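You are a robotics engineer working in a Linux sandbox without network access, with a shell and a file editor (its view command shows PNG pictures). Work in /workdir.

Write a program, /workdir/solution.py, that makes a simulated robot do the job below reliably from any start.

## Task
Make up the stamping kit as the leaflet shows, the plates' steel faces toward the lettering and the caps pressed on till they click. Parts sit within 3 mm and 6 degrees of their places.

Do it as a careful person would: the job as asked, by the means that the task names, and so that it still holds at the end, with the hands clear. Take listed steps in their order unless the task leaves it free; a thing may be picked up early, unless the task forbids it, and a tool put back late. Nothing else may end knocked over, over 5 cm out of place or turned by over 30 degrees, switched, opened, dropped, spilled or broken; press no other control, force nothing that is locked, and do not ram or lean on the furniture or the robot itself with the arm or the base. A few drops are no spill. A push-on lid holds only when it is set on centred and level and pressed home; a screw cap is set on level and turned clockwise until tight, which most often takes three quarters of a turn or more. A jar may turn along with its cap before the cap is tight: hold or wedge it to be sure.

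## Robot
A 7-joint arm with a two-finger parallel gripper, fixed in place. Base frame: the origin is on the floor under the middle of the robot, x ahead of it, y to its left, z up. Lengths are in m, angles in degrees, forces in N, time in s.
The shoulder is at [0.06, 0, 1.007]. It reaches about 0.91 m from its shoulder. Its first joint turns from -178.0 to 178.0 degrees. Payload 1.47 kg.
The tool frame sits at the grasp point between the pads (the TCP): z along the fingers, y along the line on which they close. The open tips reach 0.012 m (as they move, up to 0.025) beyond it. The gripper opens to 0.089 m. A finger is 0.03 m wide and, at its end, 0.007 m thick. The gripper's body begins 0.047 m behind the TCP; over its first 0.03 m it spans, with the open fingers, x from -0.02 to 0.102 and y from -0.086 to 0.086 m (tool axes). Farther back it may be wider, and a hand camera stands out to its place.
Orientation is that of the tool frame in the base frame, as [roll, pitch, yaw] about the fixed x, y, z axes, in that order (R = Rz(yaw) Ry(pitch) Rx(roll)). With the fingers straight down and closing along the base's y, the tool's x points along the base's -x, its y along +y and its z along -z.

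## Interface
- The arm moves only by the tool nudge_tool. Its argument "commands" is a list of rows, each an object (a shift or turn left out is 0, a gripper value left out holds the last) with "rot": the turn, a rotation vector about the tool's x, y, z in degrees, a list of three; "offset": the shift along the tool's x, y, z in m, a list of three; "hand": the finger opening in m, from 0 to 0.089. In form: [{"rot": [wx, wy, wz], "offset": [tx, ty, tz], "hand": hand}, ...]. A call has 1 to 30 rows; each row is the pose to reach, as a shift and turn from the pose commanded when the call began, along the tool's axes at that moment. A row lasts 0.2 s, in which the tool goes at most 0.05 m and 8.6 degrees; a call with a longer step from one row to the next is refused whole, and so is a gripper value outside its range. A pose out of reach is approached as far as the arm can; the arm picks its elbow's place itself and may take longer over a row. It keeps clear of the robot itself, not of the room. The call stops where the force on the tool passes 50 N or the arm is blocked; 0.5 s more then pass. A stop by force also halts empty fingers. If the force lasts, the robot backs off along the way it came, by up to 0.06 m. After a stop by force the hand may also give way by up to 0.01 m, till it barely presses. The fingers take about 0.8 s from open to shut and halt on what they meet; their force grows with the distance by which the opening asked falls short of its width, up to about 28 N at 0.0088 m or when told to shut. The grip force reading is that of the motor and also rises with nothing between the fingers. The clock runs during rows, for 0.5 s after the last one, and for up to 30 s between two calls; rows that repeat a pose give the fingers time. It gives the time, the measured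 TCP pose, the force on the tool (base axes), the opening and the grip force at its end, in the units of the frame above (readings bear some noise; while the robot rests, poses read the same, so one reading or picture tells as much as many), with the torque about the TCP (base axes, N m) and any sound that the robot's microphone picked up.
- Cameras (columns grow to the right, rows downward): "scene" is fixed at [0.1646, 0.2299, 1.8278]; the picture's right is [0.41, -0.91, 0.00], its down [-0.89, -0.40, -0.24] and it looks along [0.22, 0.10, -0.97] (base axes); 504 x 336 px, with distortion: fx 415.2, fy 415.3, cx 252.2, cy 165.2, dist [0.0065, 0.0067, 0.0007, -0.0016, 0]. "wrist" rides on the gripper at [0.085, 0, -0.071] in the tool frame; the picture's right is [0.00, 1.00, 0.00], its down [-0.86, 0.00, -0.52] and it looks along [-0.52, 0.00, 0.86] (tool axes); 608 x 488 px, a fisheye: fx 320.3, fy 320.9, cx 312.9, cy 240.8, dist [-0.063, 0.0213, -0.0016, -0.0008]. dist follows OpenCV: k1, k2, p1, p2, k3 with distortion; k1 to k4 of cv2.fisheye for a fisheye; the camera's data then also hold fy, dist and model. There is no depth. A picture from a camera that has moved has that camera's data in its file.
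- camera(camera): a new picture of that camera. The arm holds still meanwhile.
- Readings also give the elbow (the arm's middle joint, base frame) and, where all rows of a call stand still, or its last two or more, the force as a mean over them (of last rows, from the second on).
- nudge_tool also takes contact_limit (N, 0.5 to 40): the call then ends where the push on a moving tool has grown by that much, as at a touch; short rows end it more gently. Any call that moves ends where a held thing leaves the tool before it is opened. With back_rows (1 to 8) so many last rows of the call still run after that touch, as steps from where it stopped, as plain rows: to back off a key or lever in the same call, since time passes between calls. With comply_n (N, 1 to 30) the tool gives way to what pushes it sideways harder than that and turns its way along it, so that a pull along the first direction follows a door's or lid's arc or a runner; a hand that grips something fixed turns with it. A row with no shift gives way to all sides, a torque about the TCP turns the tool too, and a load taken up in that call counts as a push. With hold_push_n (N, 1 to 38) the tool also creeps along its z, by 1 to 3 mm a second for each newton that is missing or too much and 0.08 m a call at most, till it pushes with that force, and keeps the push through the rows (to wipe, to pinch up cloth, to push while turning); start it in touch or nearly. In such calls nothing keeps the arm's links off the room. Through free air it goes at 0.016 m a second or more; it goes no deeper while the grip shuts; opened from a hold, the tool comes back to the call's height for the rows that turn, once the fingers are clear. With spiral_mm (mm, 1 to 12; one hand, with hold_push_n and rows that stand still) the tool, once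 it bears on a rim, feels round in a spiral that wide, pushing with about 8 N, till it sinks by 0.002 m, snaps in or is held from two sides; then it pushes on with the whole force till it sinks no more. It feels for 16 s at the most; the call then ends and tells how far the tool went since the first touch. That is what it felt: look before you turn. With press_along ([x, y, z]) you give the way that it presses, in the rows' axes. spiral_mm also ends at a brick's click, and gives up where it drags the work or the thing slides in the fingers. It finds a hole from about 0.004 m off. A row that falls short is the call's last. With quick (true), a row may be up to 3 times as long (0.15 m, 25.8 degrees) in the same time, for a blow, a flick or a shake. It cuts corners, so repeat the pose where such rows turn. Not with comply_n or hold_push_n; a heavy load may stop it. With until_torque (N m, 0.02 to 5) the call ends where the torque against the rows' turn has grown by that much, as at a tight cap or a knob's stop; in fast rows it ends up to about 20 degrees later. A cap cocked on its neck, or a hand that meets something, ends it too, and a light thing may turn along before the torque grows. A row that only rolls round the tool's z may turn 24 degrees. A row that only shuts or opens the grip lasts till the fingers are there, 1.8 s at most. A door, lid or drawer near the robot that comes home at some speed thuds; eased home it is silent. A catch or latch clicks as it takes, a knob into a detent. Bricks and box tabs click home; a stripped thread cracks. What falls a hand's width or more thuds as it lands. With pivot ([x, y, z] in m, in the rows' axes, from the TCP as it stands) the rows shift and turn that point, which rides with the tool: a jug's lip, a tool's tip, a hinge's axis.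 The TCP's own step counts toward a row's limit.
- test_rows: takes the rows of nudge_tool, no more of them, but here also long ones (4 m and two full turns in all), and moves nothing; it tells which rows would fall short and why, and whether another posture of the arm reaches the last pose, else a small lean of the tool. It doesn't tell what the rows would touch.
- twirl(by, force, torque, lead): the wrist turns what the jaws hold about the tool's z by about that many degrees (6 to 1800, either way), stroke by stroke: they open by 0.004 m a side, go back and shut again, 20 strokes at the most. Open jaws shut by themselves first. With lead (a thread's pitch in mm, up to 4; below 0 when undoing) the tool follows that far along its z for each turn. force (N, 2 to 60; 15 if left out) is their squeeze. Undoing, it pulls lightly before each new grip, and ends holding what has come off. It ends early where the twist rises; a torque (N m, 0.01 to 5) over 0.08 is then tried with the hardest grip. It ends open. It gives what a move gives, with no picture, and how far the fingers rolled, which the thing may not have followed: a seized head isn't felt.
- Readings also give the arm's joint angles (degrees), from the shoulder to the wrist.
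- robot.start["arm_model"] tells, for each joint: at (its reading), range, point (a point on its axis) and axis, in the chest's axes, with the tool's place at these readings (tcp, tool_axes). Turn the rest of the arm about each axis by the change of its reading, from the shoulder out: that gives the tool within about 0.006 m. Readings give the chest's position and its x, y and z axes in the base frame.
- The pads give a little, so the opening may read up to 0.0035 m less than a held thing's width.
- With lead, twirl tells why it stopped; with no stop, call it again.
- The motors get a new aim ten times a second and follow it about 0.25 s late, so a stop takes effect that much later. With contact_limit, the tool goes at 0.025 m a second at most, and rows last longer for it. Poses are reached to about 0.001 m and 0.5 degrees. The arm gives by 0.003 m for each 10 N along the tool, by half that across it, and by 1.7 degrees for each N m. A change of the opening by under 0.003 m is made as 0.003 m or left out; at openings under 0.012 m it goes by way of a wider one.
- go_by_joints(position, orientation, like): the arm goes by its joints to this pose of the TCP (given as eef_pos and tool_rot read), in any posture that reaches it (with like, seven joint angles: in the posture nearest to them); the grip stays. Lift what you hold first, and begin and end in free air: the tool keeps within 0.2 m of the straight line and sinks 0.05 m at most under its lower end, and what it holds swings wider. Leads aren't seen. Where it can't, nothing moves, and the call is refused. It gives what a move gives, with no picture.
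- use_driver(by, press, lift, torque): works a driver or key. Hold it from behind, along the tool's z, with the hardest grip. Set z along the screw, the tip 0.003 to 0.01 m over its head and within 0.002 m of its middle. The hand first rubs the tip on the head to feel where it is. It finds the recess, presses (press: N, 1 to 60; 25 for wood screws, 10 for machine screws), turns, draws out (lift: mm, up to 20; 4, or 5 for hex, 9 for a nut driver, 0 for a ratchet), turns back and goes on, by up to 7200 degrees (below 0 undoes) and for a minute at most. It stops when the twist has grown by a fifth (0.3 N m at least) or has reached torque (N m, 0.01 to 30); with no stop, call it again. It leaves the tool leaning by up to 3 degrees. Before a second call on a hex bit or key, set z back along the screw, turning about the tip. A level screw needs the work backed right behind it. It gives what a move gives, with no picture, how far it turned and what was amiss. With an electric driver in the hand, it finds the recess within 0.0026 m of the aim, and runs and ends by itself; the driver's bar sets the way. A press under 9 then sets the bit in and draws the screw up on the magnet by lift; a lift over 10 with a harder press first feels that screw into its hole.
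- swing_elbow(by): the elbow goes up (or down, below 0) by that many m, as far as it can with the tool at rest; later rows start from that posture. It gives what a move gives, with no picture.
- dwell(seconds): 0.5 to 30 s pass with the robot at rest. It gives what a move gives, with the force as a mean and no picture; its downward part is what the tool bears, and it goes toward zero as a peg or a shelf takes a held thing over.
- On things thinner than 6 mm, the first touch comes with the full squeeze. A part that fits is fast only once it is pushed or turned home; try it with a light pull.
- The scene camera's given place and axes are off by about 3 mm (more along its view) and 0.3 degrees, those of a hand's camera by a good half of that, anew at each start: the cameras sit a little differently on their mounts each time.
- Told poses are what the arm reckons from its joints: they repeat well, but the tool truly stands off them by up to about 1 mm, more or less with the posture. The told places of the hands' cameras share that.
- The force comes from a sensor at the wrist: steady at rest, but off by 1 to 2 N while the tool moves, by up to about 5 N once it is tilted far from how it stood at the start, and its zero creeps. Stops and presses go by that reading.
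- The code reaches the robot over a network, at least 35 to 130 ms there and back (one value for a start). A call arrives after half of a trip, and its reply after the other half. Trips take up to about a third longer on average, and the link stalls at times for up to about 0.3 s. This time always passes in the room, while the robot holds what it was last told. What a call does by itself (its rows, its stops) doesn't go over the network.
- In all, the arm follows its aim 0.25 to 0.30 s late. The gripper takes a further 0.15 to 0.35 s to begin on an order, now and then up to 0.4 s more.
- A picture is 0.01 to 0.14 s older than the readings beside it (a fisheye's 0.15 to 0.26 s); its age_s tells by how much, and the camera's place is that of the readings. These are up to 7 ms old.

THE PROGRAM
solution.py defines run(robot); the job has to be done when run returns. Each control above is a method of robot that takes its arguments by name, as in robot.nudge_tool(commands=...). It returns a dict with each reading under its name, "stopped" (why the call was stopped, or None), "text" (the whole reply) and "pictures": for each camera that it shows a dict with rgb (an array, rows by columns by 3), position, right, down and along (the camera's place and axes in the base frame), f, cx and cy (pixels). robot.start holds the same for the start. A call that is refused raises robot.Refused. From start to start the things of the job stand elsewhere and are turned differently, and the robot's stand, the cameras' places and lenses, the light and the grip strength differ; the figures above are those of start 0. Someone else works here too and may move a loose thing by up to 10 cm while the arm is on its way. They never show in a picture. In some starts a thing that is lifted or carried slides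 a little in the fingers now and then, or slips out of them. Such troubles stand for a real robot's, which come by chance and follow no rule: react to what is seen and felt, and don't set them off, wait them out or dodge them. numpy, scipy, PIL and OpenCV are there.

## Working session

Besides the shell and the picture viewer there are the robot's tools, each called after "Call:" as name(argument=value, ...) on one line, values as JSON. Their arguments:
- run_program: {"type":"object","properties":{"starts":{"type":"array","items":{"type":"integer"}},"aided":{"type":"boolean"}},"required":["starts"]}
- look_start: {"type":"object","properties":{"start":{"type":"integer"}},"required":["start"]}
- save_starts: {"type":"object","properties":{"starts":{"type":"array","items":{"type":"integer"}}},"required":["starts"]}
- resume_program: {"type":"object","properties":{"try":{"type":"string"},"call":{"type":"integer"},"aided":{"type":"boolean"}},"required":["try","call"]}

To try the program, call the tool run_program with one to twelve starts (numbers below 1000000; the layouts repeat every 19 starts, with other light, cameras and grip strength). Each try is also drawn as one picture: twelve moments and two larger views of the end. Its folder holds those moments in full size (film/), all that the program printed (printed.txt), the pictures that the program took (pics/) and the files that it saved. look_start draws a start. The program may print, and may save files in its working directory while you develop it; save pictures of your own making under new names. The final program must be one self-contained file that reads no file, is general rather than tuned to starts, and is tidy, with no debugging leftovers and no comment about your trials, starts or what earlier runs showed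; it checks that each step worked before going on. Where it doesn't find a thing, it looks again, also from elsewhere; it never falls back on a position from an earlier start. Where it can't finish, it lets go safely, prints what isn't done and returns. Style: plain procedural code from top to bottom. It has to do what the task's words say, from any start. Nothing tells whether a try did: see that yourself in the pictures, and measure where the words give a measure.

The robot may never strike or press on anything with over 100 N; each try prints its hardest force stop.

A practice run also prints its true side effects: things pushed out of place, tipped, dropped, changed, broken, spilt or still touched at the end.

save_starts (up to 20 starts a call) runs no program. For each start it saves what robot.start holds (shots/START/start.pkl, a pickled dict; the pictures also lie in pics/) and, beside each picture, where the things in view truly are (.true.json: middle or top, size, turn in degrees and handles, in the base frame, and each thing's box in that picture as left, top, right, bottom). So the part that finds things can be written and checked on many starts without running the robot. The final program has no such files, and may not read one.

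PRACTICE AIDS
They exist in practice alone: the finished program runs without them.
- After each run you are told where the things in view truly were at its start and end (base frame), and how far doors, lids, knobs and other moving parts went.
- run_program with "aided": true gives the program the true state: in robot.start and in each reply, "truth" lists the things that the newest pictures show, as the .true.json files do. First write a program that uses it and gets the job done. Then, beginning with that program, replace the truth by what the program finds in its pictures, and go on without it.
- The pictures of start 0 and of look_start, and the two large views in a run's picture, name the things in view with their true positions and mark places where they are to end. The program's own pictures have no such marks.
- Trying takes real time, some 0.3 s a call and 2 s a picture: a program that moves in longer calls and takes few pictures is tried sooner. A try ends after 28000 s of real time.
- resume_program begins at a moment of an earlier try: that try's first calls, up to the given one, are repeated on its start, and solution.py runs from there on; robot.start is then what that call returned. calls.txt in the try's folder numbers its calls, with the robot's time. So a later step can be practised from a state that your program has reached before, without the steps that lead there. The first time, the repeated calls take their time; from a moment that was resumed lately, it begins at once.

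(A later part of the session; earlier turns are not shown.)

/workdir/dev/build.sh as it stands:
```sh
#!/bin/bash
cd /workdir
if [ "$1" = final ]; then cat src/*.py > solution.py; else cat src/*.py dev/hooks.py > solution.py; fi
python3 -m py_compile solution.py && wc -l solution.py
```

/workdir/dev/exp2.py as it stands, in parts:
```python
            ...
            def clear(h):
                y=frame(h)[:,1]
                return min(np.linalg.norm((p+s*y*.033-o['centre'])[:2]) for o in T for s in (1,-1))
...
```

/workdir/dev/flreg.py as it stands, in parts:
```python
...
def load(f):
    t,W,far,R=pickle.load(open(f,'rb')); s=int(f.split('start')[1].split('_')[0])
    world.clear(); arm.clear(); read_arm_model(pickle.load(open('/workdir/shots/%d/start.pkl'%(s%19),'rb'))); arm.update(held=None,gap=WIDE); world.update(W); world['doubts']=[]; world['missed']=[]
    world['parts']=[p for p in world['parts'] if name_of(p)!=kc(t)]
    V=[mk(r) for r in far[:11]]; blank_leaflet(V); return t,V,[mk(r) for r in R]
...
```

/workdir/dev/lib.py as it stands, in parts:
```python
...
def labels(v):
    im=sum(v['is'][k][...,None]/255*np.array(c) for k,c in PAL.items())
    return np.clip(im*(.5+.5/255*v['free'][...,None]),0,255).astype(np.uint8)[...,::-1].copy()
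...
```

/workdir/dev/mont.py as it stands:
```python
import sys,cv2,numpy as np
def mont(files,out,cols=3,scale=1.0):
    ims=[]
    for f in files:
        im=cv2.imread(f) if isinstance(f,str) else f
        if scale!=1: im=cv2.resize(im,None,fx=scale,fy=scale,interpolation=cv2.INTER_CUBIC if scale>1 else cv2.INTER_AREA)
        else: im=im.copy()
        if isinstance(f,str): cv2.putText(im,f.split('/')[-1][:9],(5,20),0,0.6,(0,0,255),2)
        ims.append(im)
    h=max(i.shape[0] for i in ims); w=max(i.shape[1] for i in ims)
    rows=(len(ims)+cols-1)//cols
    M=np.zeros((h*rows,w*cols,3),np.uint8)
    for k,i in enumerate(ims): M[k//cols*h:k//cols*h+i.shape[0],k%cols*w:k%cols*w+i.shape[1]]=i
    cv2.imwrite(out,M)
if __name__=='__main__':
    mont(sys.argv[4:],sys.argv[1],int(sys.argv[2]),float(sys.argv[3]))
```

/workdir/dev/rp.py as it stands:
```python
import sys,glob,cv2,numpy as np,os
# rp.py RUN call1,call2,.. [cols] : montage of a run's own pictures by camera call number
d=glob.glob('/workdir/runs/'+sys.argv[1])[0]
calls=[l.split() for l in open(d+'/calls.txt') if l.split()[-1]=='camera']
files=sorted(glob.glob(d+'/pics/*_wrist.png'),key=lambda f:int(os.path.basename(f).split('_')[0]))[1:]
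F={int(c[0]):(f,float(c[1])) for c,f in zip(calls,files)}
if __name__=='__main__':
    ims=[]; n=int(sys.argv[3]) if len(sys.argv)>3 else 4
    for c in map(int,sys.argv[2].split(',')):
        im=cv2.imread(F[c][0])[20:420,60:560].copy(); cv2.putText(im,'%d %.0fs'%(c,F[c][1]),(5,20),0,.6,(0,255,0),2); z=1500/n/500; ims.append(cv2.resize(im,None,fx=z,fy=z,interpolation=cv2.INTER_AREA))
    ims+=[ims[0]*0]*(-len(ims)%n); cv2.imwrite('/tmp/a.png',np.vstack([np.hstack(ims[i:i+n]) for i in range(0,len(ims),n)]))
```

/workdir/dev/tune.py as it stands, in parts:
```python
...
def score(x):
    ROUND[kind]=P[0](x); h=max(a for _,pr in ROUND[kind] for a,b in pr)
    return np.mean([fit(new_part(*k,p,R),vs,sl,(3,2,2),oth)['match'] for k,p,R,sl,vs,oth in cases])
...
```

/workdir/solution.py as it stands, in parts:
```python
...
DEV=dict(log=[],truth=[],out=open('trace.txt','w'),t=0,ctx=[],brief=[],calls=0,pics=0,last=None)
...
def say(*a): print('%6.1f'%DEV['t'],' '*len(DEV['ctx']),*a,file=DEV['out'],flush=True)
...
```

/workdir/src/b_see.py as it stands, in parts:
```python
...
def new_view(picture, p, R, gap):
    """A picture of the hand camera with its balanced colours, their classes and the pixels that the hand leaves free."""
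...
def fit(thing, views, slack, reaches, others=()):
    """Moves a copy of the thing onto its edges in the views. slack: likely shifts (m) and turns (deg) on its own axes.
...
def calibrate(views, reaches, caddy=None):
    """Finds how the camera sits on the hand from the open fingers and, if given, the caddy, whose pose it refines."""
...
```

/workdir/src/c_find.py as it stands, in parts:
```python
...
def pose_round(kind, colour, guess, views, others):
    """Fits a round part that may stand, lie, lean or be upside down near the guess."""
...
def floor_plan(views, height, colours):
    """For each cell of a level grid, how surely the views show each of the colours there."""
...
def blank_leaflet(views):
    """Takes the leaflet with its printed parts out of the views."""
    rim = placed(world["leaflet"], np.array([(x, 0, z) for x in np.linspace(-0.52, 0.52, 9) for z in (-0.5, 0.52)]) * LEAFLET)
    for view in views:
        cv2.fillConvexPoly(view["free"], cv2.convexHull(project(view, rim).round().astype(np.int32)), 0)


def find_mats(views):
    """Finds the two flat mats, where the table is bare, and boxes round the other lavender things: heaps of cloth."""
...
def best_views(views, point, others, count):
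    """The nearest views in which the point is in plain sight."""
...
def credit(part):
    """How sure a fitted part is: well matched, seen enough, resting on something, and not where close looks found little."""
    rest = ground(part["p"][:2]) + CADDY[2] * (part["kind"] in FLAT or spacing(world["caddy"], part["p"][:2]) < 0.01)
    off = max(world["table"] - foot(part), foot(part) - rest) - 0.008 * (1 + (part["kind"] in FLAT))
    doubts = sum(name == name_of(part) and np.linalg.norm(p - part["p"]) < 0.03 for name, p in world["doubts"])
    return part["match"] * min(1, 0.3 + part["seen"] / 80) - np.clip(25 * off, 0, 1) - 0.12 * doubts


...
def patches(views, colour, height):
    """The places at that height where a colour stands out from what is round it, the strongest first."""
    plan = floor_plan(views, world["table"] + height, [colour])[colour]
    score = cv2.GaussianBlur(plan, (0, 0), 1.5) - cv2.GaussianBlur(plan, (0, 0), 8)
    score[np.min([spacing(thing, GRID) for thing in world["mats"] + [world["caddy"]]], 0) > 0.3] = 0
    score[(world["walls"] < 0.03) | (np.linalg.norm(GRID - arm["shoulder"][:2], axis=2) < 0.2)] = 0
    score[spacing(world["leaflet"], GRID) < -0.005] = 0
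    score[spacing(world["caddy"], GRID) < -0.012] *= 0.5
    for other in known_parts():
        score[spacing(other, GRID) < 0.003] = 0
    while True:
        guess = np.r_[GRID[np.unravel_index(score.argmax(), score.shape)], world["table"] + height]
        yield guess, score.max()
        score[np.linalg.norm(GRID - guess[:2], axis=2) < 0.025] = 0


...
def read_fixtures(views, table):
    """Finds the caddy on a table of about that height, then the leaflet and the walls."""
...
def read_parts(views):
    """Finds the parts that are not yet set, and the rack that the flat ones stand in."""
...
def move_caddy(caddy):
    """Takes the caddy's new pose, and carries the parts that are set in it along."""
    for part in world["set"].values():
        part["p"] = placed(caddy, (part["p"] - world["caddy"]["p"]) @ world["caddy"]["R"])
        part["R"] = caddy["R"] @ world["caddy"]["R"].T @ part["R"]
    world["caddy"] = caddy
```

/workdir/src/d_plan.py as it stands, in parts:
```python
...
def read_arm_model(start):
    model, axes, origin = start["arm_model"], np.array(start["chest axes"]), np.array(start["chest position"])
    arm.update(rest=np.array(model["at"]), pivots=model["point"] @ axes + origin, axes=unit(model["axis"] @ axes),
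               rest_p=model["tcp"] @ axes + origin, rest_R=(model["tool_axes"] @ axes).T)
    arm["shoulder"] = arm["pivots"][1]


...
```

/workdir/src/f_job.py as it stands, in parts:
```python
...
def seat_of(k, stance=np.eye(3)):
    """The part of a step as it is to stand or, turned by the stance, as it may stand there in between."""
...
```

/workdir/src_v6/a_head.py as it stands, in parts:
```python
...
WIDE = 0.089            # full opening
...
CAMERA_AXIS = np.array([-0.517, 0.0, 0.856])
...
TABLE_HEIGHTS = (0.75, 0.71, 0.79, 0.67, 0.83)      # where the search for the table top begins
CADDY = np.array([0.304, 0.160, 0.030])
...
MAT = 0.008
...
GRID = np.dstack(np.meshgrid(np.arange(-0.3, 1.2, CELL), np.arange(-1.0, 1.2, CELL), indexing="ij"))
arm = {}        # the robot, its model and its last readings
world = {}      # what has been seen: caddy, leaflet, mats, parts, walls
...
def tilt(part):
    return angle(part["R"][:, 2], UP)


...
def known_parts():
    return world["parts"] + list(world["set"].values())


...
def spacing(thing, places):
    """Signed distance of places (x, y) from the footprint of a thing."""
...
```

View /tmp/a.png

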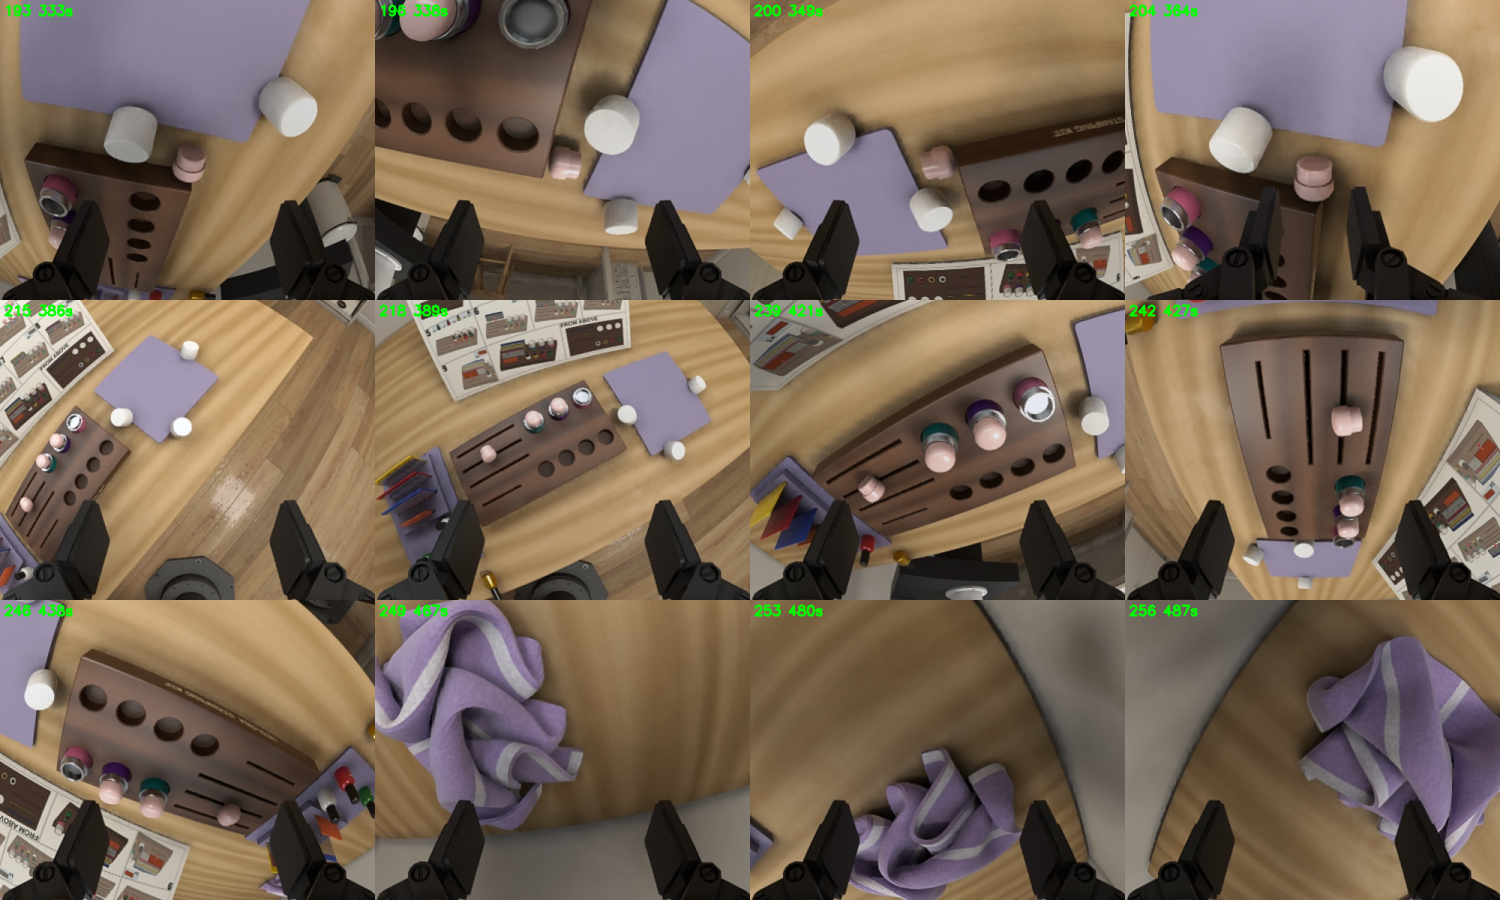

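```bash
cd /workdir; cat > dev/rl.py <<'E'
exec(open('/workdir/dev/lib.py').read())
import json,os
def runpics(pat):
    d=glob.glob('/workdir/runs/'+pat)[0]
    calls=[l.split() for l in open(d+'/calls.txt') if l.split()[-1]=='camera']
    files=sorted(glob.glob(d+'/pics/*_wrist.png'),key=lambda f:int(os.path.basename(f).split('_')[0]))[1:]
    s=int(d.split('start')[1]); world.clear(); arm.clear()
    st=pickle.load(open('/workdir/shots/%d/start.pkl'%(s%19),'rb')); read_arm_model(st); arm.update(held=None,gap=WIDE)
    world.update(mount=np.zeros(6),table=0.0, set={}, parts=[], rack=[], mats=[], heaps=[], doubts=[], failed=[], missed=[], unsure=[], shunned=[], surveys=0)
    F={int(c[0]):f for c,f in zip(calls,files)}
    def V(c,gap=WIDE):
        pic=json.load(open(F[c][:-3]+'json')); pic['rgb']=cv2.imread(F[c])[...,::-1].copy()
        A=np.array([pic[n] for n in('right','down','along')]); T=np.array([[0,1,0],[-CAMERA_AXIS[2],0,CAMERA_AXIS[0]],CAMERA_AXIS])
        R=Rotation.from_matrix(A.T@T).as_matrix(); p=np.array(pic['position'])-R@[0.085,0,-0.0707]
        v=new_view(pic,p,R,gap); v['rgb']=pic['rgb']; return v
    return sorted(F),V
def first(C,V):
    vs=[]
    for c in C[:2]: vs.append(V(c)); calibrate(vs,(12,8,5,3,2,2))
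    print('first',any(read_fixtures(vs,h) for h in TABLE_HEIGHTS[:1]))
def surv(far,near):
    world['surveys']+=1; ok=read_fixtures(far,world['table']); find_mats(far); blank_leaflet(near)
    if not world['set']:
        calibrate(far+near,(4,3,2,2),world['caddy']); world['table']=world['caddy']['p'][2]-CADDY[2]/2
    caddy=dict(world['caddy'],p=np.r_[world['caddy']['p'][:2],world['table']+CADDY[2]/2])
    move_caddy(fit(caddy,near+far,[0.003,0.003,0,0,0,1],(4,2,2),world['set'].values()))
    read_parts(far+near); return ok
def show(): 
    for p in world['parts']: print(p['colour'],p['kind'],np.round(p['p'],3).tolist(),'tilt %.0f m %.2f cr %.2f'%(tilt(p),p['match'],credit(p)))
E
cat > dev/t213.py <<'E'
exec(open('/workdir/dev/rl.py').read())
C,V=runpics('030_start213'); first(C,V)
surv([V(c) for c in C[2:10]],[V(c) for c in C[10:13]]); print(len(world['parts']),world['table'],world['mount']*1e3)
for k in range(5): world['set'][k]=seat_of(k)
world['parts']=[p for p in world['parts'] if p['kind'] not in('barrel','head')]
i=C.index(215); far=[V(c) for c in C[i:i+8]]; near=[V(c) for c in C[i+8:i+11]]
surv(far,near); show()
world['parts']=[p for p in world['parts'] if p['kind'] not in('barrel','head')]
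views=far+near
for h in (0.022,0.043):
    for g,s in islice(patches(views,'rose',h),8): print(h,np.round(g,3).tolist(),'%.2f'%s)
others=known_parts()+[world['caddy']]
for g in ([.525,.298,.783],[.525,.298,.762]):
    g=np.array(g); p=pose_round('head','rose',g,best_views(views,g,others,3),others); print(np.round(p['p'],3).tolist(),tilt(p),p['match'],credit(p))
cv2.imwrite('/tmp/a.png',np.hstack([labels(v)[40:400,80:540] for v in (far[1],near[0],near[1])]))
E
python3 dev/t213.py
```

```text
first True
17 0.7397747287805445 [-0.46  0.06 -4.8  -0.68  4.41 -1.35]
blue plate [0.369, 0.426, 0.785] tilt 1 m 0.58 cr 0.58
gold plate [0.417, 0.473, 0.785] tilt 3 m 0.54 cr 0.54
red plate [0.394, 0.45, 0.785] tilt 0 m 0.60 cr 0.60
orange scraper [0.345, 0.401, 0.779] tilt 2 m 0.78 cr 0.78
rose head [0.265, 0.736, 0.748] tilt 180 m 0.60 cr 0.60
white cap [0.815, -0.082, 0.76] tilt 17 m 0.90 cr 0.90
white cap [0.673, 0.066, 0.759] tilt 23 m 0.69 cr 0.69
white cap [0.637, -0.047, 0.759] tilt 18 m 0.68 cr 0.68
white polish [0.36, 0.333, 0.778] tilt 0 m 0.86 cr 0.86
gold polish [0.271, 0.215, 0.754] tilt 86 m 0.56 cr 0.56
red polish [0.335, 0.294, 0.777] tilt 0 m 0.88 cr 0.88
green polish [0.27, 0.359, 0.778] tilt 0 m 0.84 cr 0.84
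0.022 [0.26, 0.736, 0.762] 0.30
0.022 [0.652, 0.212, 0.762] 0.30
0.022 [0.34, 0.844, 0.762] 0.25
0.022 [0.388, 0.792, 0.762] 0.24
0.022 [0.416, 0.772, 0.762] 0.23
0.022 [0.868, 0.008, 0.762] 0.22
0.022 [0.612, 0.252, 0.762] 0.22
0.022 [0.444, 0.768, 0.762] 0.22
0.043 [0.516, 0.288, 0.783] 0.28
0.043 [0.416, 0.748, 0.783] 0.27
0.043 [0.34, 0.82, 0.783] 0.24
0.043 [0.288, 0.804, 0.783] 0.21
0.043 [0.448, 0.74, 0.783] 0.21
0.043 [0.376, 0.776, 0.783] 0.19
0.043 [0.268, 0.716, 0.783] 0.18
0.043 [0.312, 0.816, 0.783] 0.18
[0.515, 0.29, 0.783] 85.34456667173393 0.7695705902123189 0.7695705902123189
[0.515, 0.29, 0.783] 85.3631200839291 0.7714367751328132 0.7714367751328132
```

View /tmp/a.png

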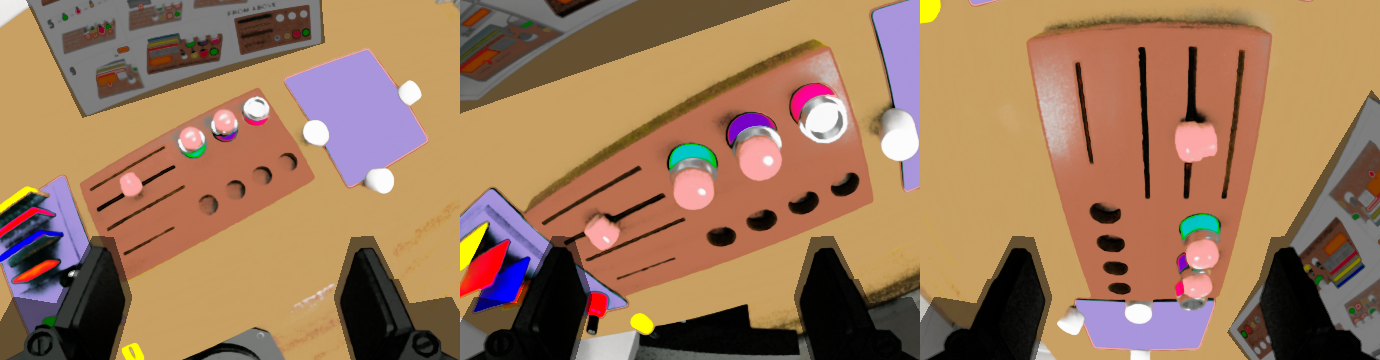

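```bash
cd /workdir; cat dev/reg.py; cat dev/exp_drop2.py; cat dev/exp_drop5.py; nproc; ls runs | tr '\n' ' ' | sed 's/_start/:/g'
```

```text
import os; os.environ['OMP_NUM_THREADS']=os.environ['OPENBLAS_NUM_THREADS']='1'
exec(open('/workdir/dev/survtest.py').read().split("if __name__")[0])
cv2.setNumThreads(1)
import re,multiprocessing as mp
def alltruth(rs):
    out=[]
    for r in rs[::-1]:
        for t in r['truth']:
            if kc(t)[0] in SEATING and all(kc(u)!=kc(t) or (kc(t)[0] in('head','cap') and np.linalg.norm(np.subtract(u['centre'],t['centre']))>.02) for u in out): out.append(t)
    return out
def one(a):
    name,far,near,T,W=a
    setup(name,far,W); world['mount']=np.zeros(6); world['shunned']=[]; t0=time.process_time()
    if name.endswith('#0'):
        world['gain']=W['gain']
        V=[mk(r) for r in far]; calibrate(V[:1],(12,8,5,3,2,2)); [remount(v) for v in V]
        ok=read_fixtures(V,.75) or read_fixtures(V,.74); find_mats(V); N=[mk(r) for r in near]; blank_leaflet(N); calibrate(V+N[:3],(4,3,2,2),world['caddy']); world['table']=world['caddy']['p'][2]-.015
    else:
        if len(W['mount'])!=6: return None
        world.update(W); world['parts']=[]; world['surveys']=2; world['rack']=[]
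        V=[mk(r) for r in far]; ok=read_fixtures(V,world['table']); find_mats(V); N=[mk(r) for r in near]; blank_leaflet(N)
    read_parts(V+N[:3])
    if len(known_parts())<17 and len(N)>3: read_parts(V+N)
    T=alltruth(far+near); bad=[]; errs=[]
    for p in world['parts']:
        t=true_near(T,p); e=np.linalg.norm(p['p']-t['centre'])*1e3 if t else 99
        if e>30 and p['kind']=='cap' and credit(p)>.6: continue
        if e>9: bad.append('%s %s %.0fmm c%.2f'%(p['colour'],p['kind'],e,credit(p)))
        else: errs.append(e)
    mats=' '.join('[%.2f %.2f m%.1f]'%(*m['p'][:2],m['match']) for m in world['mats'])
    return '%s ok%d n%d cad%.2f lf%.2f %s h%d mean%.1f mincred %.2f %s'%(name[4:],ok,len(known_parts()),world['caddy']['match'],world['leaflet']['match'],mats,len(world['heaps']),np.mean(errs),min(credit(p) for p in world['parts']),bad)
jobs=[a for a in surveys() if re.search(sys.argv[1],a[0]) and '#' in a[0]]
with mp.Pool(int(os.environ.get('J',2))) as P:
    for o in P.imap(one,jobs):
        if o: print(o,flush=True)

# ---- experiment: whole job, with parts let fall on their way
RNG=np.random.default_rng(int(time.time()*1e3)%100000)
DROP=dict(left=None)
real_step=do_step
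def do_step(k):
    p=PFLAT if k>12 else PROUND
    DROP['left']=(int(RNG.integers(4,14)) if RNG.random()<.7 else int(RNG.integers(14,26))) if RNG.random()<p and k not in DROP else None
    DROP[k]=1
    return real_step(k)
real_nudge=nudge
def nudge(rows,**o):
    if DROP['left'] is not None and arm['held'] and not o and rows[-1]:
        n=DROP['left']
        if len(rows)<n: DROP['left']-=len(rows)
        else:
            DROP['left']=None; w=arm['width']; n=max(n-2,1)
            real_nudge(rows[:n-1]+[dict(r,hand=min(w+.008,.089)) for r in (rows+rows[-1:]*3)[n-1:n+2]]); say('DROPPED',arm['p']*1e3); DEV['brief'].append('DROP')
            real_nudge([{}]*3); real_nudge([{'hand':0.0}]); real_nudge([{}]*5); arm['stopped']='dropped'
            return
    real_nudge(rows,**o)
PFLAT,PROUND=.6,.1

# ---- experiment: flats only; each is let fall once or twice near the rack or near the caddy
DEV["cap"]=3600
RNG=np.random.default_rng(int(time.time()*1e3)%100000)
DROP=dict(left=None)
real_step=do_step
def do_step(k):
    if k<13: return real_step(k)
    DROP['left']=None
    if k not in DROP and RNG.random()<(.75 if k<16 else .4):
        DROP['left']=int(RNG.integers(1,10)) if RNG.random()<.6 else -int(RNG.integers(1,6))
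    DROP[k]=1
    return real_step(k)
real_nudge=nudge
def nudge(rows,**o):
    if DROP['left'] is not None and arm['held'] and not o and rows[-1] and 'travel' in DEV['ctx']:
        n=DROP['left']
        if n<0: n=max(len(rows)+n+2,1)
        if len(rows)<n-2: DROP['left']-=len(rows)
        else:
            DROP['left']=None; w=arm['width']; n=max(n-2,1)
            n=min(n,27); real_nudge(rows[:n-1]+[dict(r,hand=min(w+.008,.089)) for r in (rows+rows[-1:]*3)[n-1:n+2]]); say('DROPPED',arm['p']*1e3); DEV['brief'].append('DROP')
            real_nudge([{}]*3); real_nudge([{'hand':0.0}]); real_nudge([{}]*5); arm['stopped']='dropped'
            return
    real_nudge(rows,**o)
2
002:14 003:14 004:14 005:0 005:7 006:7 007:19 007:20 008:21 008:22 008:23 008:24 008:25 008:28 008:29 008:30 008:31 008:32 008:34 008:37 009:14 010:27 010:28 010:33 010:46 010:47 010:52 010:65 010:66 011:14 011:16 012:0 012:1 012:10 012:13 012:18 012:5 013:78 013:79 013:80 013:81 013:86 013:89 014:79 014:86 015:76 015:77 015:82 015:83 015:84 015:85 015:87 015:88 015:90 015:91 015:93 015:94 018:0 018:11 018:12 018:14 018:8 018:9 019:14 019:16 019:22 020:102 020:103 020:104 020:106 020:107 020:95 021:108 021:109 021:110 021:111 021:112 021:113 022:103 022:112 023:114 023:115 023:116 023:117 023:118 023:119 024:120 024:121 024:122 024:123 024:124 024:125 025:133 025:138 025:142 025:143 025:144 025:147 026:159 026:168 026:170 027:170 028:171 028:175 028:178 028:182 028:185 028:189 029:190 029:192 029:196 029:200 029:202 029:207 030:210 030:211 030:212 030:213 030:214 030:215 031:213 
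```

```bash
cd /workdir; cat > dev/rep.py <<'E'
def rep(f,old,new):
    p='/workdir/src/'+f; s=open(p).read(); assert s.count(old)==1,(f,old,s.count(old)); open(p,'w').write(s.replace(old,new))
E
cat > /tmp/e.py <<'E'
exec(open('/workdir/dev/rep.py').read())
rep('c_find.py','''    """The places at that height where a colour stands out from what is round it, the strongest first."""
    plan = floor_plan(views, world["table"] + height, [colour])[colour]
''','''    """The places at that height, or higher over the caddy, where a colour stands out from what is round it; strongest first."""
    levels = world["table"] + height + (CADDY[2] - MAT) * (spacing(world["caddy"], GRID) < 0)
    plan = floor_plan(views, levels, [colour])[colour]
''')
rep('c_find.py','''    score[spacing(world["caddy"], GRID) < -0.012] *= 0.5
''','''    for heap in world["heaps"]:
        score[spacing(heap, GRID) < 0.02] *= 0.4
''')
rep('c_find.py','''        guess = np.r_[GRID[np.unravel_index(score.argmax(), score.shape)], world["table"] + height]
''','''        cell = np.unravel_index(score.argmax(), score.shape)
        guess = np.r_[GRID[cell], levels[cell]]
''')
E
python3 /tmp/e.py; python3 dev/t213.py | grep -v "polish\|plate"; sed -n 1,40p dev/survtest.py
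```

```text
first True
17 0.7397747287805445 [-0.46  0.06 -4.8  -0.68  4.41 -1.35]
orange scraper [0.345, 0.401, 0.779] tilt 2 m 0.78 cr 0.78
rose head [0.515, 0.29, 0.783] tilt 85 m 0.77 cr 0.77
white cap [0.815, -0.082, 0.76] tilt 17 m 0.90 cr 0.90
white cap [0.673, 0.066, 0.759] tilt 23 m 0.69 cr 0.69
white cap [0.637, -0.047, 0.759] tilt 18 m 0.68 cr 0.68
0.022 [0.516, 0.288, 0.784] 0.55
0.022 [0.656, 0.188, 0.784] 0.27
0.022 [0.868, 0.008, 0.762] 0.22
0.022 [0.74, -0.124, 0.762] 0.20
0.022 [0.644, 0.212, 0.784] 0.19
0.022 [0.62, 0.224, 0.784] 0.19
0.022 [0.772, -0.092, 0.762] 0.18
0.022 [0.84, -0.024, 0.762] 0.17
0.043 [0.508, 0.284, 0.805] 0.40
0.043 [0.84, 0.02, 0.783] 0.17
0.043 [0.576, 0.092, 0.805] 0.12
0.043 [0.5, 0.308, 0.805] 0.11
0.043 [0.552, 0.112, 0.805] 0.11
0.043 [0.284, 0.668, 0.783] 0.11
0.043 [0.616, 0.18, 0.805] 0.11
0.043 [0.416, 0.748, 0.783] 0.11
[0.515, 0.29, 0.783] 85.34456667173393 0.7695705902123189 0.7695705902123189
[0.515, 0.29, 0.783] 85.3631200839291 0.7714367751328132 0.7714367751328132
exec(open('/workdir/dev/lib.py').read())
def surveys():
    """yields name, views-raw(list), truth, base world(set etc)"""
    for d in sorted(glob.glob('/workdir/runs/00[78]_*')):
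        L=pickle.load(open(d+'/log.pkl','rb'))
        yield d.split('/')[-1],[r for tag,r in L if tag=='survey'][:8],[],L[-2][1],None
    for d in sorted(glob.glob('/workdir/runs/0[1-9][1-9]_*')+glob.glob('/workdir/runs/0[2-9]0_*')):
        try: L=pickle.load(open(d+'/log.pkl','rb'))
        except Exception: continue
        far,near,n=[],[],0
        for c,r in L:
            if c=='world':
                yield d.split('/')[-1]+'#%d'%n,far,near,(near or far)[-1]['truth'],r
                far,near,n=[],[],n+1
            elif c.endswith('survey'): far.append(r)
            elif c.endswith('survey/look_closely'): near.append(r)
def setup(name,far,W):
    s=int(name.split('start')[1].split('#')[0]); world.clear(); arm.clear()
    read_arm_model(pickle.load(open('/workdir/shots/%d/start.pkl'%(s%19),'rb'))); arm.update(held=None,gap=WIDE)
    world.update(table=0.74, set={}, parts=[], rack=[], mats=[], heaps=[], doubts=[], failed=[], shunned=[], surveys=0)
    return s
if __name__=='__main__':
    n=0
    for name,far,near,T,W in surveys():
        print(name,len(far),len(near),len(T),W and len(W['set']),[t['name'] for t in T if kc(t)[0] not in SEATING] if n<2 else ''); n+=1
```

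```bash
cd /workdir; cat > dev/exp_drop6.py <<'E'

# ---- experiment: round parts are let fall over the caddy or the rack; no flats
DEV["cap"]=3400
RNG=np.random.default_rng(int(time.time()*1e3)%100000)
DROP=dict(on=False)
ONLY=range(13)
real_step=do_step
def do_step(k):
    if k>12: return True
    DROP['on']=k not in DROP and RNG.random()<PROUND
    DROP[k]=1
    return real_step(k)
real_nudge=nudge
def nudge(rows,**o):
    if DROP['on'] and arm['held'] and not o and rows[-1] and 'travel' in DEV['ctx']:
        P=arm['p']+np.array([r.get('offset',[0,0,0]) for r in rows])@arm['R'].T
        over=np.flatnonzero(np.min([spacing(t,P[:,:2]) for t in [world['caddy']]+world['rack']],0)<0.005)
        if len(over):
            DROP['on']=False; w=arm['width']; n=int(over[int(len(over)*RNG.random()**2)])
            n=min(max(n-2,1),27); real_nudge(rows[:n-1]+[dict(r,hand=min(w+.008,.089)) for r in (rows+rows[-1:]*3)[n-1:n+2]]); say('DROPPED',arm['p']*1e3); DEV['brief'].append('DROP')
            real_nudge([{}]*3); real_nudge([{'hand':0.0}]); real_nudge([{}]*5); arm['stopped']='dropped'
            return
    real_nudge(rows,**o)
PROUND=.33
E
dev/build.sh; cat dev/exp_drop6.py >> solution.py; (J=1 python3 dev/reg.py 'start1[0-9][0-9]|start20' > /tmp/reg_new.txt 2>&1 &)
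```

```text
1802 solution.py
```

Call:
run_program(starts=[216,217,218,219,220,221], aided=true)

```text
start 216: the program ran to its end; ended at 1381 s after 784 calls; force stops 0; side effects: none; picture: runs/032_start216/film.png
truly, at the start (base frame, m): stamping caddy middle [0.494, -0.14, 0.755], turned -91.0 degrees; teal stamper barrel middle [0.56, -0.359, 0.768], turned 47.0 degrees; silicone head middle [0.361, -0.488, 0.753], turned 93.0 degrees; purple stamper barrel middle [0.506, -0.499, 0.768], turned -176.0 degrees; silicone head middle [0.424, -0.434, 0.761], turned -87.0 degrees; pink stamper barrel middle [0.425, -0.351, 0.768], turned -115.0 degrees; silicone head middle [0.427, -0.494, 0.761], turned -87.0 degrees; white mini polish middle [0.436, 0.087, 0.777], turned -12.0 degrees; gold mini polish middle [0.398, 0.287, 0.754], turned 177.0 degrees; red mini polish middle [0.378, -0.006, 0.753], turned -2.0 degrees; green mini polish middle [0.398, 0.166, 0.777], turned -93.0 degrees; blue backed plate middle [0.514, 0.138, 0.785], turned -93.0 degrees; yellow backed plate middle [0.582, 0.135, 0.785], turned -93.0 degrees; red backed plate middle [0.548, 0.136, 0.785], turned -93.0 degrees; plain scraper middle [0.48, 0.139, 0.773], turned -93.0 degrees; stamper cap middle [0.485, -0.345, 0.762], turned 67.0 degrees
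truly, at the end (base frame, m): stamping caddy middle [0.494, -0.14, 0.755], turned -91.0 degrees; teal stamper barrel middle [0.536, -0.165, 0.774], turned 89.0 degrees; purple stamper barrel middle [0.535, -0.215, 0.774], turned 125.0 degrees; pink stamper barrel middle [0.535, -0.265, 0.774], turned 160.0 degrees; white mini polish middle [0.452, -0.144, 0.783], turned -45.0 degrees; gold mini polish middle [0.452, -0.185, 0.783], turned 113.0 degrees; red mini polish middle [0.451, -0.226, 0.783], turned 120.0 degrees; green mini polish middle [0.451, -0.266, 0.783], turned -29.0 degrees; blue backed plate middle [0.514, 0.138, 0.785], turned -93.0 degrees; yellow backed plate middle [0.582, 0.135, 0.785], turned -93.0 degrees; red backed plate middle [0.548, 0.136, 0.785], turned -93.0 degrees; plain scraper middle [0.48, 0.139, 0.773], turned -93.0 degrees; stamper cap middle [0.535, -0.215, 0.8], turned 53.0 degrees; stamper cap middle [0.535, -0.265, 0.8], turned -132.0 degrees; stamper cap middle [0.536, -0.165, 0.8], turned -62.0 degrees; stamping kit leaflet middle [0.729, -0.058, 0.873], turned -91.0 degrees
Not done: blue plate, gold plate, red plate, orange scraper
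S17 |0 DROP notravel noinsert S17 p |1 DROP notravel noinsert S17 |5 stage |10 stage |11 stage p |12 DROP notravel noinsert S17 stage stage REDO
VERDICT ok worst 1.8
cpu 199 real 1320 sim 1381 calls 784 pics 143

start 217: the program ran to its end; ended at 3139 s after 1530 calls; force stops 0; side effects: kit cap1 on the floor; picture: runs/032_start217/film.png
truly, at the start (base frame, m): stamping caddy middle [0.44, -0.095, 0.755], turned -90.0 degrees; teal stamper barrel middle [0.492, -0.38, 0.768], turned -90.0 degrees; silicone head middle [0.331, -0.287, 0.761], turned 139.0 degrees; purple stamper barrel middle [0.492, -0.44, 0.768], turned -90.0 degrees; silicone head middle [0.266, -0.384, 0.754], turned -100.0 degrees; pink stamper barrel middle [0.492, -0.32, 0.768], turned -90.0 degrees; silicone head middle [0.342, -0.453, 0.761], turned -40.0 degrees; white mini polish middle [0.323, 0.055, 0.769], turned 85.0 degrees; gold mini polish middle [0.405, 0.348, 0.754], turned -16.0 degrees; red mini polish middle [0.389, 0.145, 0.777], turned 97.0 degrees; green mini polish middle [0.34, 0.217, 0.777], turned -90.0 degrees; blue backed plate middle [0.457, 0.194, 0.785], turned -90.0 degrees; yellow backed plate middle [0.525, 0.193, 0.785], turned -90.0 degrees; red backed plate middle [0.491, 0.193, 0.785], turned -90.0 degrees; plain scraper middle [0.423, 0.194, 0.773], turned -90.0 degrees; stamper cap middle [0.43, -0.32, 0.762], turned -90.0 degrees
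truly, at the end (base frame, m): stamping caddy middle [0.44, -0.095, 0.755], turned -90.0 degrees; teal stamper barrel middle [0.482, -0.119, 0.774], turned -45.0 degrees; purple stamper barrel middle [0.482, -0.169, 0.774], turned -133.0 degrees; silicone head middle [0.482, -0.218, 0.797], turned -29.0 degrees; pink stamper barrel middle [0.482, -0.218, 0.774], turned -164.0 degrees; white mini polish middle [0.398, -0.099, 0.783], turned 72.0 degrees; gold mini polish middle [0.397, -0.141, 0.783], turned -75.0 degrees; red mini polish middle [0.398, -0.181, 0.783], turned 2.0 degrees; green mini polish middle [0.398, -0.222, 0.783], turned 70.0 degrees; blue backed plate middle [0.457, 0.194, 0.785], turned -90.0 degrees; yellow backed plate middle [0.525, 0.193, 0.785], turned -90.0 degrees; red backed plate middle [0.491, 0.193, 0.785], turned -90.0 degrees; plain scraper middle [0.423, 0.194, 0.773], turned -90.0 degrees; stamper cap middle [0.482, -0.119, 0.8], turned -103.0 degrees; stamper cap middle [0.482, -0.169, 0.8], turned 10.0 degrees; stamping kit leaflet middle [0.7, -0.135, 0.873], turned -79.0 degrees
Not done: white cap, blue plate, gold plate, red plate, orange scraper
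S17 |0 DROP notravel noinsert S17 |5 stage DROP notravel noinsert S17 |7 DROP HEARD(thud, thud) notravel noinsert S17 stage |8 refused swing notravel NOPLAN NOPLAN DRAG noexam S17 noexam S17 noexam S17 noexam FAILED |9 S17 |10 stage |11 DROP notravel noinsert S17 stage stage |12 DROP notravel noinsert refused swing notravel refused swing notravel S17 REDO |8 stage nopick S17 stage nopick S17 stage nopick S17 refused swing notravel noexam S17 noexam S17 stage nopick S17 noexam S17 noexam S17 noexam S17 noexam FAILED
VERDICT ok worst 1.3
cpu 659 real 2868 sim 3139 calls 1530 pics 371

start 218: the program ran to its end; ended at 1862 s after 1005 calls; force stops 0; side effects: none; picture: runs/032_start218/film.png
truly, at the start (base frame, m): stamping caddy middle [0.45, 0.264, 0.755], turned 34.0 degrees; teal stamper barrel middle [0.687, 0.15, 0.768], turned -45.0 degrees; silicone head middle [0.495, 0.052, 0.753], turned 35.0 degrees; purple stamper barrel middle [0.73, 0.107, 0.768], turned -45.0 degrees; silicone head middle [0.565, 0.053, 0.761], turned 132.0 degrees; pink stamper barrel middle [0.645, 0.192, 0.768], turned -45.0 degrees; silicone head middle [0.626, 0.028, 0.761], turned -126.0 degrees; white mini polish middle [0.225, 0.466, 0.777], turned 137.0 degrees; gold mini polish middle [0.135, 0.533, 0.777], turned -106.0 degrees; red mini polish middle [0.32, 0.418, 0.769], turned -62.0 degrees; green mini polish middle [0.163, 0.478, 0.777], turned -39.0 degrees; blue backed plate middle [0.255, 0.554, 0.785], turned -39.0 degrees; yellow backed plate middle [0.298, 0.606, 0.785], turned -39.0 degrees; red backed plate middle [0.277, 0.58, 0.785], turned -39.0 degrees; plain scraper middle [0.234, 0.527, 0.773], turned -39.0 degrees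; stamper cap middle [0.573, 0.156, 0.762], turned 44.0 degrees
truly, at the end (base frame, m): stamping caddy middle [0.45, 0.264, 0.755], turned 34.0 degrees; teal stamper barrel middle [0.447, 0.311, 0.774], turned 36.0 degrees; purple stamper barrel middle [0.489, 0.34, 0.774], turned -73.0 degrees; pink stamper barrel middle [0.528, 0.368, 0.774], turned -54.0 degrees; white mini polish middle [0.478, 0.231, 0.783], turned 128.0 degrees; gold mini polish middle [0.512, 0.255, 0.783], turned -156.0 degrees; red mini polish middle [0.546, 0.278, 0.783], turned -114.0 degrees; green mini polish middle [0.578, 0.3, 0.783], turned -55.0 degrees; blue backed plate middle [0.255, 0.554, 0.785], turned -39.0 degrees; yellow backed plate middle [0.298, 0.606, 0.785], turned -39.0 degrees; red backed plate middle [0.277, 0.58, 0.785], turned -39.0 degrees; plain scraper middle [0.234, 0.527, 0.773], turned -39.0 degrees; stamper cap middle [0.489, 0.34, 0.8], turned 90.0 degrees; stamper cap middle [0.447, 0.311, 0.8], turned -24.0 degrees; stamper cap middle [0.528, 0.368, 0.8], turned -168.0 degrees; parts board middle [0.643, 0.106, 0.744], turned -45.0 degrees
Not done: blue plate, gold plate, red plate, orange scraper
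S17 |1 nopick S17 |4 DROP notravel noinsert S17 NOPLAN NOPLAN DRAG noexam S17 stage stage refused swing notravel nopick stage |5 stage STOP(28: the he) notravel S17 stage stage |8 stage |11 HEARD(thud) DROP notravel noinsert S17 stage |12 HEARD(thud) DROP notravel noinsert S17 REDO
VERDICT ok worst 1.6
cpu 295 real 1750 sim 1862 calls 1005 pics 199

start 219: the program ran to its end; ended at 2543 s after 1302 calls; force stops 0; side effects: none; picture: runs/032_start219/film.png
truly, at the start (base frame, m): stamping caddy middle [0.464, 0.334, 0.755], turned -135.0 degrees; teal stamper barrel middle [0.757, 0.163, 0.768], turned 128.0 degrees; silicone head middle [0.612, 0.117, 0.761], turned 177.0 degrees; purple stamper barrel middle [0.836, 0.099, 0.768], turned 82.0 degrees; silicone head middle [0.647, 0.069, 0.761], turned 85.0 degrees; pink stamper barrel middle [0.716, 0.192, 0.768], turned -45.0 degrees; silicone head middle [0.713, 0.02, 0.761], turned -45.0 degrees; white mini polish middle [0.267, 0.433, 0.777], turned -45.0 degrees; gold mini polish middle [0.217, 0.527, 0.777], turned -53.0 degrees; red mini polish middle [0.331, 0.341, 0.766], turned 70.0 degrees; green mini polish middle [0.235, 0.465, 0.777], turned -45.0 degrees; blue backed plate middle [0.334, 0.532, 0.785], turned -45.0 degrees; yellow backed plate middle [0.382, 0.58, 0.785], turned -45.0 degrees; red backed plate middle [0.358, 0.556, 0.785], turned -45.0 degrees; plain scraper middle [0.31, 0.508, 0.773], turned -45.0 degrees; stamper cap middle [0.672, 0.148, 0.762], turned -45.0 degrees
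truly, at the end (base frame, m): stamping caddy middle [0.464, 0.334, 0.755], turned -135.0 degrees; teal stamper barrel middle [0.478, 0.288, 0.774], turned -99.0 degrees; white mini polish middle [0.432, 0.361, 0.783], turned -133.0 degrees; gold mini polish middle [0.404, 0.332, 0.783], turned -81.0 degrees; red mini polish middle [0.375, 0.304, 0.783], turned 31.0 degrees; green mini polish middle [0.346, 0.275, 0.783], turned -83.0 degrees; blue backed plate middle [0.334, 0.532, 0.785], turned -45.0 degrees; yellow backed plate middle [0.382, 0.58, 0.785], turned -45.0 degrees; red backed plate middle [0.358, 0.556, 0.785], turned -45.0 degrees; plain scraper middle [0.31, 0.508, 0.773], turned -45.0 degrees; stamper cap middle [0.442, 0.253, 0.8], turned -14.0 degrees; stamper cap middle [0.407, 0.217, 0.8], turned -118.0 degrees; stamper cap middle [0.478, 0.288, 0.8], turned -2.0 degrees; parts board middle [0.311, 0.509, 0.751], turned -45.0 degrees
Not done: blue plate, gold plate, red plate, orange scraper
S17 |0 DROP notravel noinsert S17 stage stage |1 stage DROP notravel noinsert S17 noexam S17 NOPLAN noexam S17 noexam S17 |3 p |4 HEARD(thud) DROP notravel noinsert S17 |5 stage |6 DROP notravel noinsert S17 p |8 noexam S17 stage nopick S17 stage nopick S17 stage nopick S17 stage stage |11 stage p |12 DROP notravel noinsert S17 stage REDO
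VERDICT ok worst 2.3
cpu 457 real 2317 sim 2543 calls 1302 pics 283

start 220: the program ran to its end; ended at 1426 s after 808 calls; force stops 0; side effects: none; picture: runs/032_start220/film.png
truly, at the start (base frame, m): stamping caddy middle [0.465, -0.096, 0.755], turned -7.0 degrees; teal stamper barrel middle [0.542, -0.43, 0.768], turned -90.0 degrees; silicone head middle [0.415, -0.345, 0.761], turned -136.0 degrees; purple stamper barrel middle [0.57, -0.519, 0.768], turned -74.0 degrees; silicone head middle [0.333, -0.438, 0.753], turned 4.0 degrees; pink stamper barrel middle [0.553, -0.381, 0.768], turned 5.0 degrees; silicone head middle [0.418, -0.49, 0.761], turned -90.0 degrees; white mini polish middle [0.394, 0.057, 0.777], turned -39.0 degrees; gold mini polish middle [0.417, 0.207, 0.777], turned 139.0 degrees; red mini polish middle [0.497, 0.007, 0.754], turned -122.0 degrees; green mini polish middle [0.396, 0.149, 0.777], turned -80.0 degrees; blue backed plate middle [0.515, 0.146, 0.785], turned -80.0 degrees; yellow backed plate middle [0.582, 0.158, 0.785], turned -80.0 degrees; red backed plate middle [0.549, 0.152, 0.785], turned -80.0 degrees; plain scraper middle [0.482, 0.14, 0.773], turned -80.0 degrees; stamper cap middle [0.496, -0.337, 0.762], turned 99.0 degrees
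truly, at the end (base frame, m): stamping caddy middle [0.465, -0.096, 0.755], turned -7.0 degrees; teal stamper barrel middle [0.494, -0.058, 0.774], turned 0.0 degrees; purple stamper barrel middle [0.543, -0.063, 0.774], turned 59.0 degrees; pink stamper barrel middle [0.594, -0.069, 0.774], turned 33.0 degrees; white mini polish middle [0.465, -0.138, 0.783], turned -53.0 degrees; gold mini polish middle [0.506, -0.144, 0.783], turned 99.0 degrees; red mini polish middle [0.546, -0.148, 0.783], turned -100.0 degrees; green mini polish middle [0.586, -0.152, 0.783], turned -111.0 degrees; blue backed plate middle [0.515, 0.146, 0.785], turned -80.0 degrees; yellow backed plate middle [0.582, 0.158, 0.785], turned -80.0 degrees; red backed plate middle [0.549, 0.152, 0.785], turned -80.0 degrees; plain scraper middle [0.482, 0.14, 0.773], turned -80.0 degrees; stamper cap middle [0.543, -0.063, 0.8], turned 128.0 degrees; stamper cap middle [0.494, -0.058, 0.8], turned -51.0 degrees; stamper cap middle [0.594, -0.069, 0.8], turned 56.0 degrees; parts board middle [0.484, 0.141, 0.751], turned -80.0 degrees
Not done: blue plate, gold plate, red plate, orange scraper
S17 |1 DROP notravel noinsert S17 |5 stage stage |7 SLID[-1.  0. -5.] |8 HEARD(thud) DROP notravel noinsert S17 stage stage |9 HEARD(thud) DROP notravel noinsert S17 |11 stage stage |12 REDO
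VERDICT ok worst 1.3
cpu 203 real 1378 sim 1426 calls 808 pics 147

start 221: the program ran to its end; ended at 2227 s after 1114 calls; force stops 0; side effects: kit head0 on the floor; picture: runs/032_start221/film.png
truly, at the start (base frame, m): stamping caddy middle [0.542, 0.182, 0.755], turned 141.0 degrees; teal stamper barrel middle [0.793, 0.044, 0.768], turned -45.0 degrees; silicone head middle [0.665, -0.098, 0.753], turned 141.0 degrees; purple stamper barrel middle [0.85, 0.017, 0.768], turned 118.0 degrees; silicone head middle [0.706, -0.044, 0.761], turned -45.0 degrees; pink stamper barrel middle [0.721, 0.066, 0.768], turned 22.0 degrees; silicone head middle [0.729, -0.114, 0.761], turned -40.0 degrees; white mini polish middle [0.296, 0.31, 0.777], turned 34.0 degrees; gold mini polish middle [0.217, 0.39, 0.777], turned -60.0 degrees; red mini polish middle [0.456, 0.334, 0.769], turned -19.0 degrees; green mini polish middle [0.278, 0.358, 0.777], turned -43.0 degrees; blue backed plate middle [0.375, 0.428, 0.785], turned -43.0 degrees; yellow backed plate middle [0.421, 0.478, 0.785], turned -43.0 degrees; red backed plate middle [0.398, 0.453, 0.785], turned -43.0 degrees; plain scraper middle [0.351, 0.403, 0.773], turned -43.0 degrees; stamper cap middle [0.754, -0.001, 0.762], turned 79.0 degrees
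truly, at the end (base frame, m): stamping caddy middle [0.542, 0.182, 0.755], turned 141.0 degrees; teal stamper barrel middle [0.497, 0.164, 0.774], turned 44.0 degrees; silicone head middle [0.328, 0.202, 0.014], turned -115.0 degrees; purple stamper barrel middle [0.458, 0.196, 0.774], turned 67.0 degrees; pink stamper barrel middle [0.42, 0.228, 0.774], turned -30.0 degrees; white mini polish middle [0.566, 0.217, 0.783], turned -26.0 degrees; gold mini polish middle [0.534, 0.242, 0.783], turned 67.0 degrees; red mini polish middle [0.503, 0.268, 0.783], turned -83.0 degrees; green mini polish middle [0.471, 0.294, 0.783], turned -145.0 degrees; blue backed plate middle [0.375, 0.428, 0.785], turned -43.0 degrees; yellow backed plate middle [0.421, 0.478, 0.785], turned -43.0 degrees; red backed plate middle [0.398, 0.453, 0.785], turned -43.0 degrees; plain scraper middle [0.351, 0.403, 0.773], turned -43.0 degrees; stamper cap middle [0.497, 0.164, 0.8], turned 77.0 degrees; stamper cap middle [0.643, -0.013, 0.762], turned 19.0 degrees; stamper cap middle [0.458, 0.196, 0.8], turned -77.0 degrees
Not done: rose head, white cap, blue plate, gold plate, red plate, orange scraper
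S17 |3 DROP notravel noinsert S17 |4 stage HEARD(thud) DROP HEARD(thud, thud, thud) notravel S17 stage stage p |5 noexam S17 NOPLAN NOPLAN DRAG NOPLAN DRAG NOPLAN DRAG NOPLAN DRAG FAILED |9 DROP notravel noinsert S17 |10 DROP notravel noinsert S17 NOPLAN noexam swing S17 stage stage |11 stage stage |12 REDO |5 NOPLAN NOPLAN DRAG NOPLAN DRAG noexam S17 noexam swing S17 NOPLAN NOPLAN DRAG FAILED
VERDICT ok worst 2.0
cpu 383 real 2032 sim 2227 calls 1114 pics 241
```

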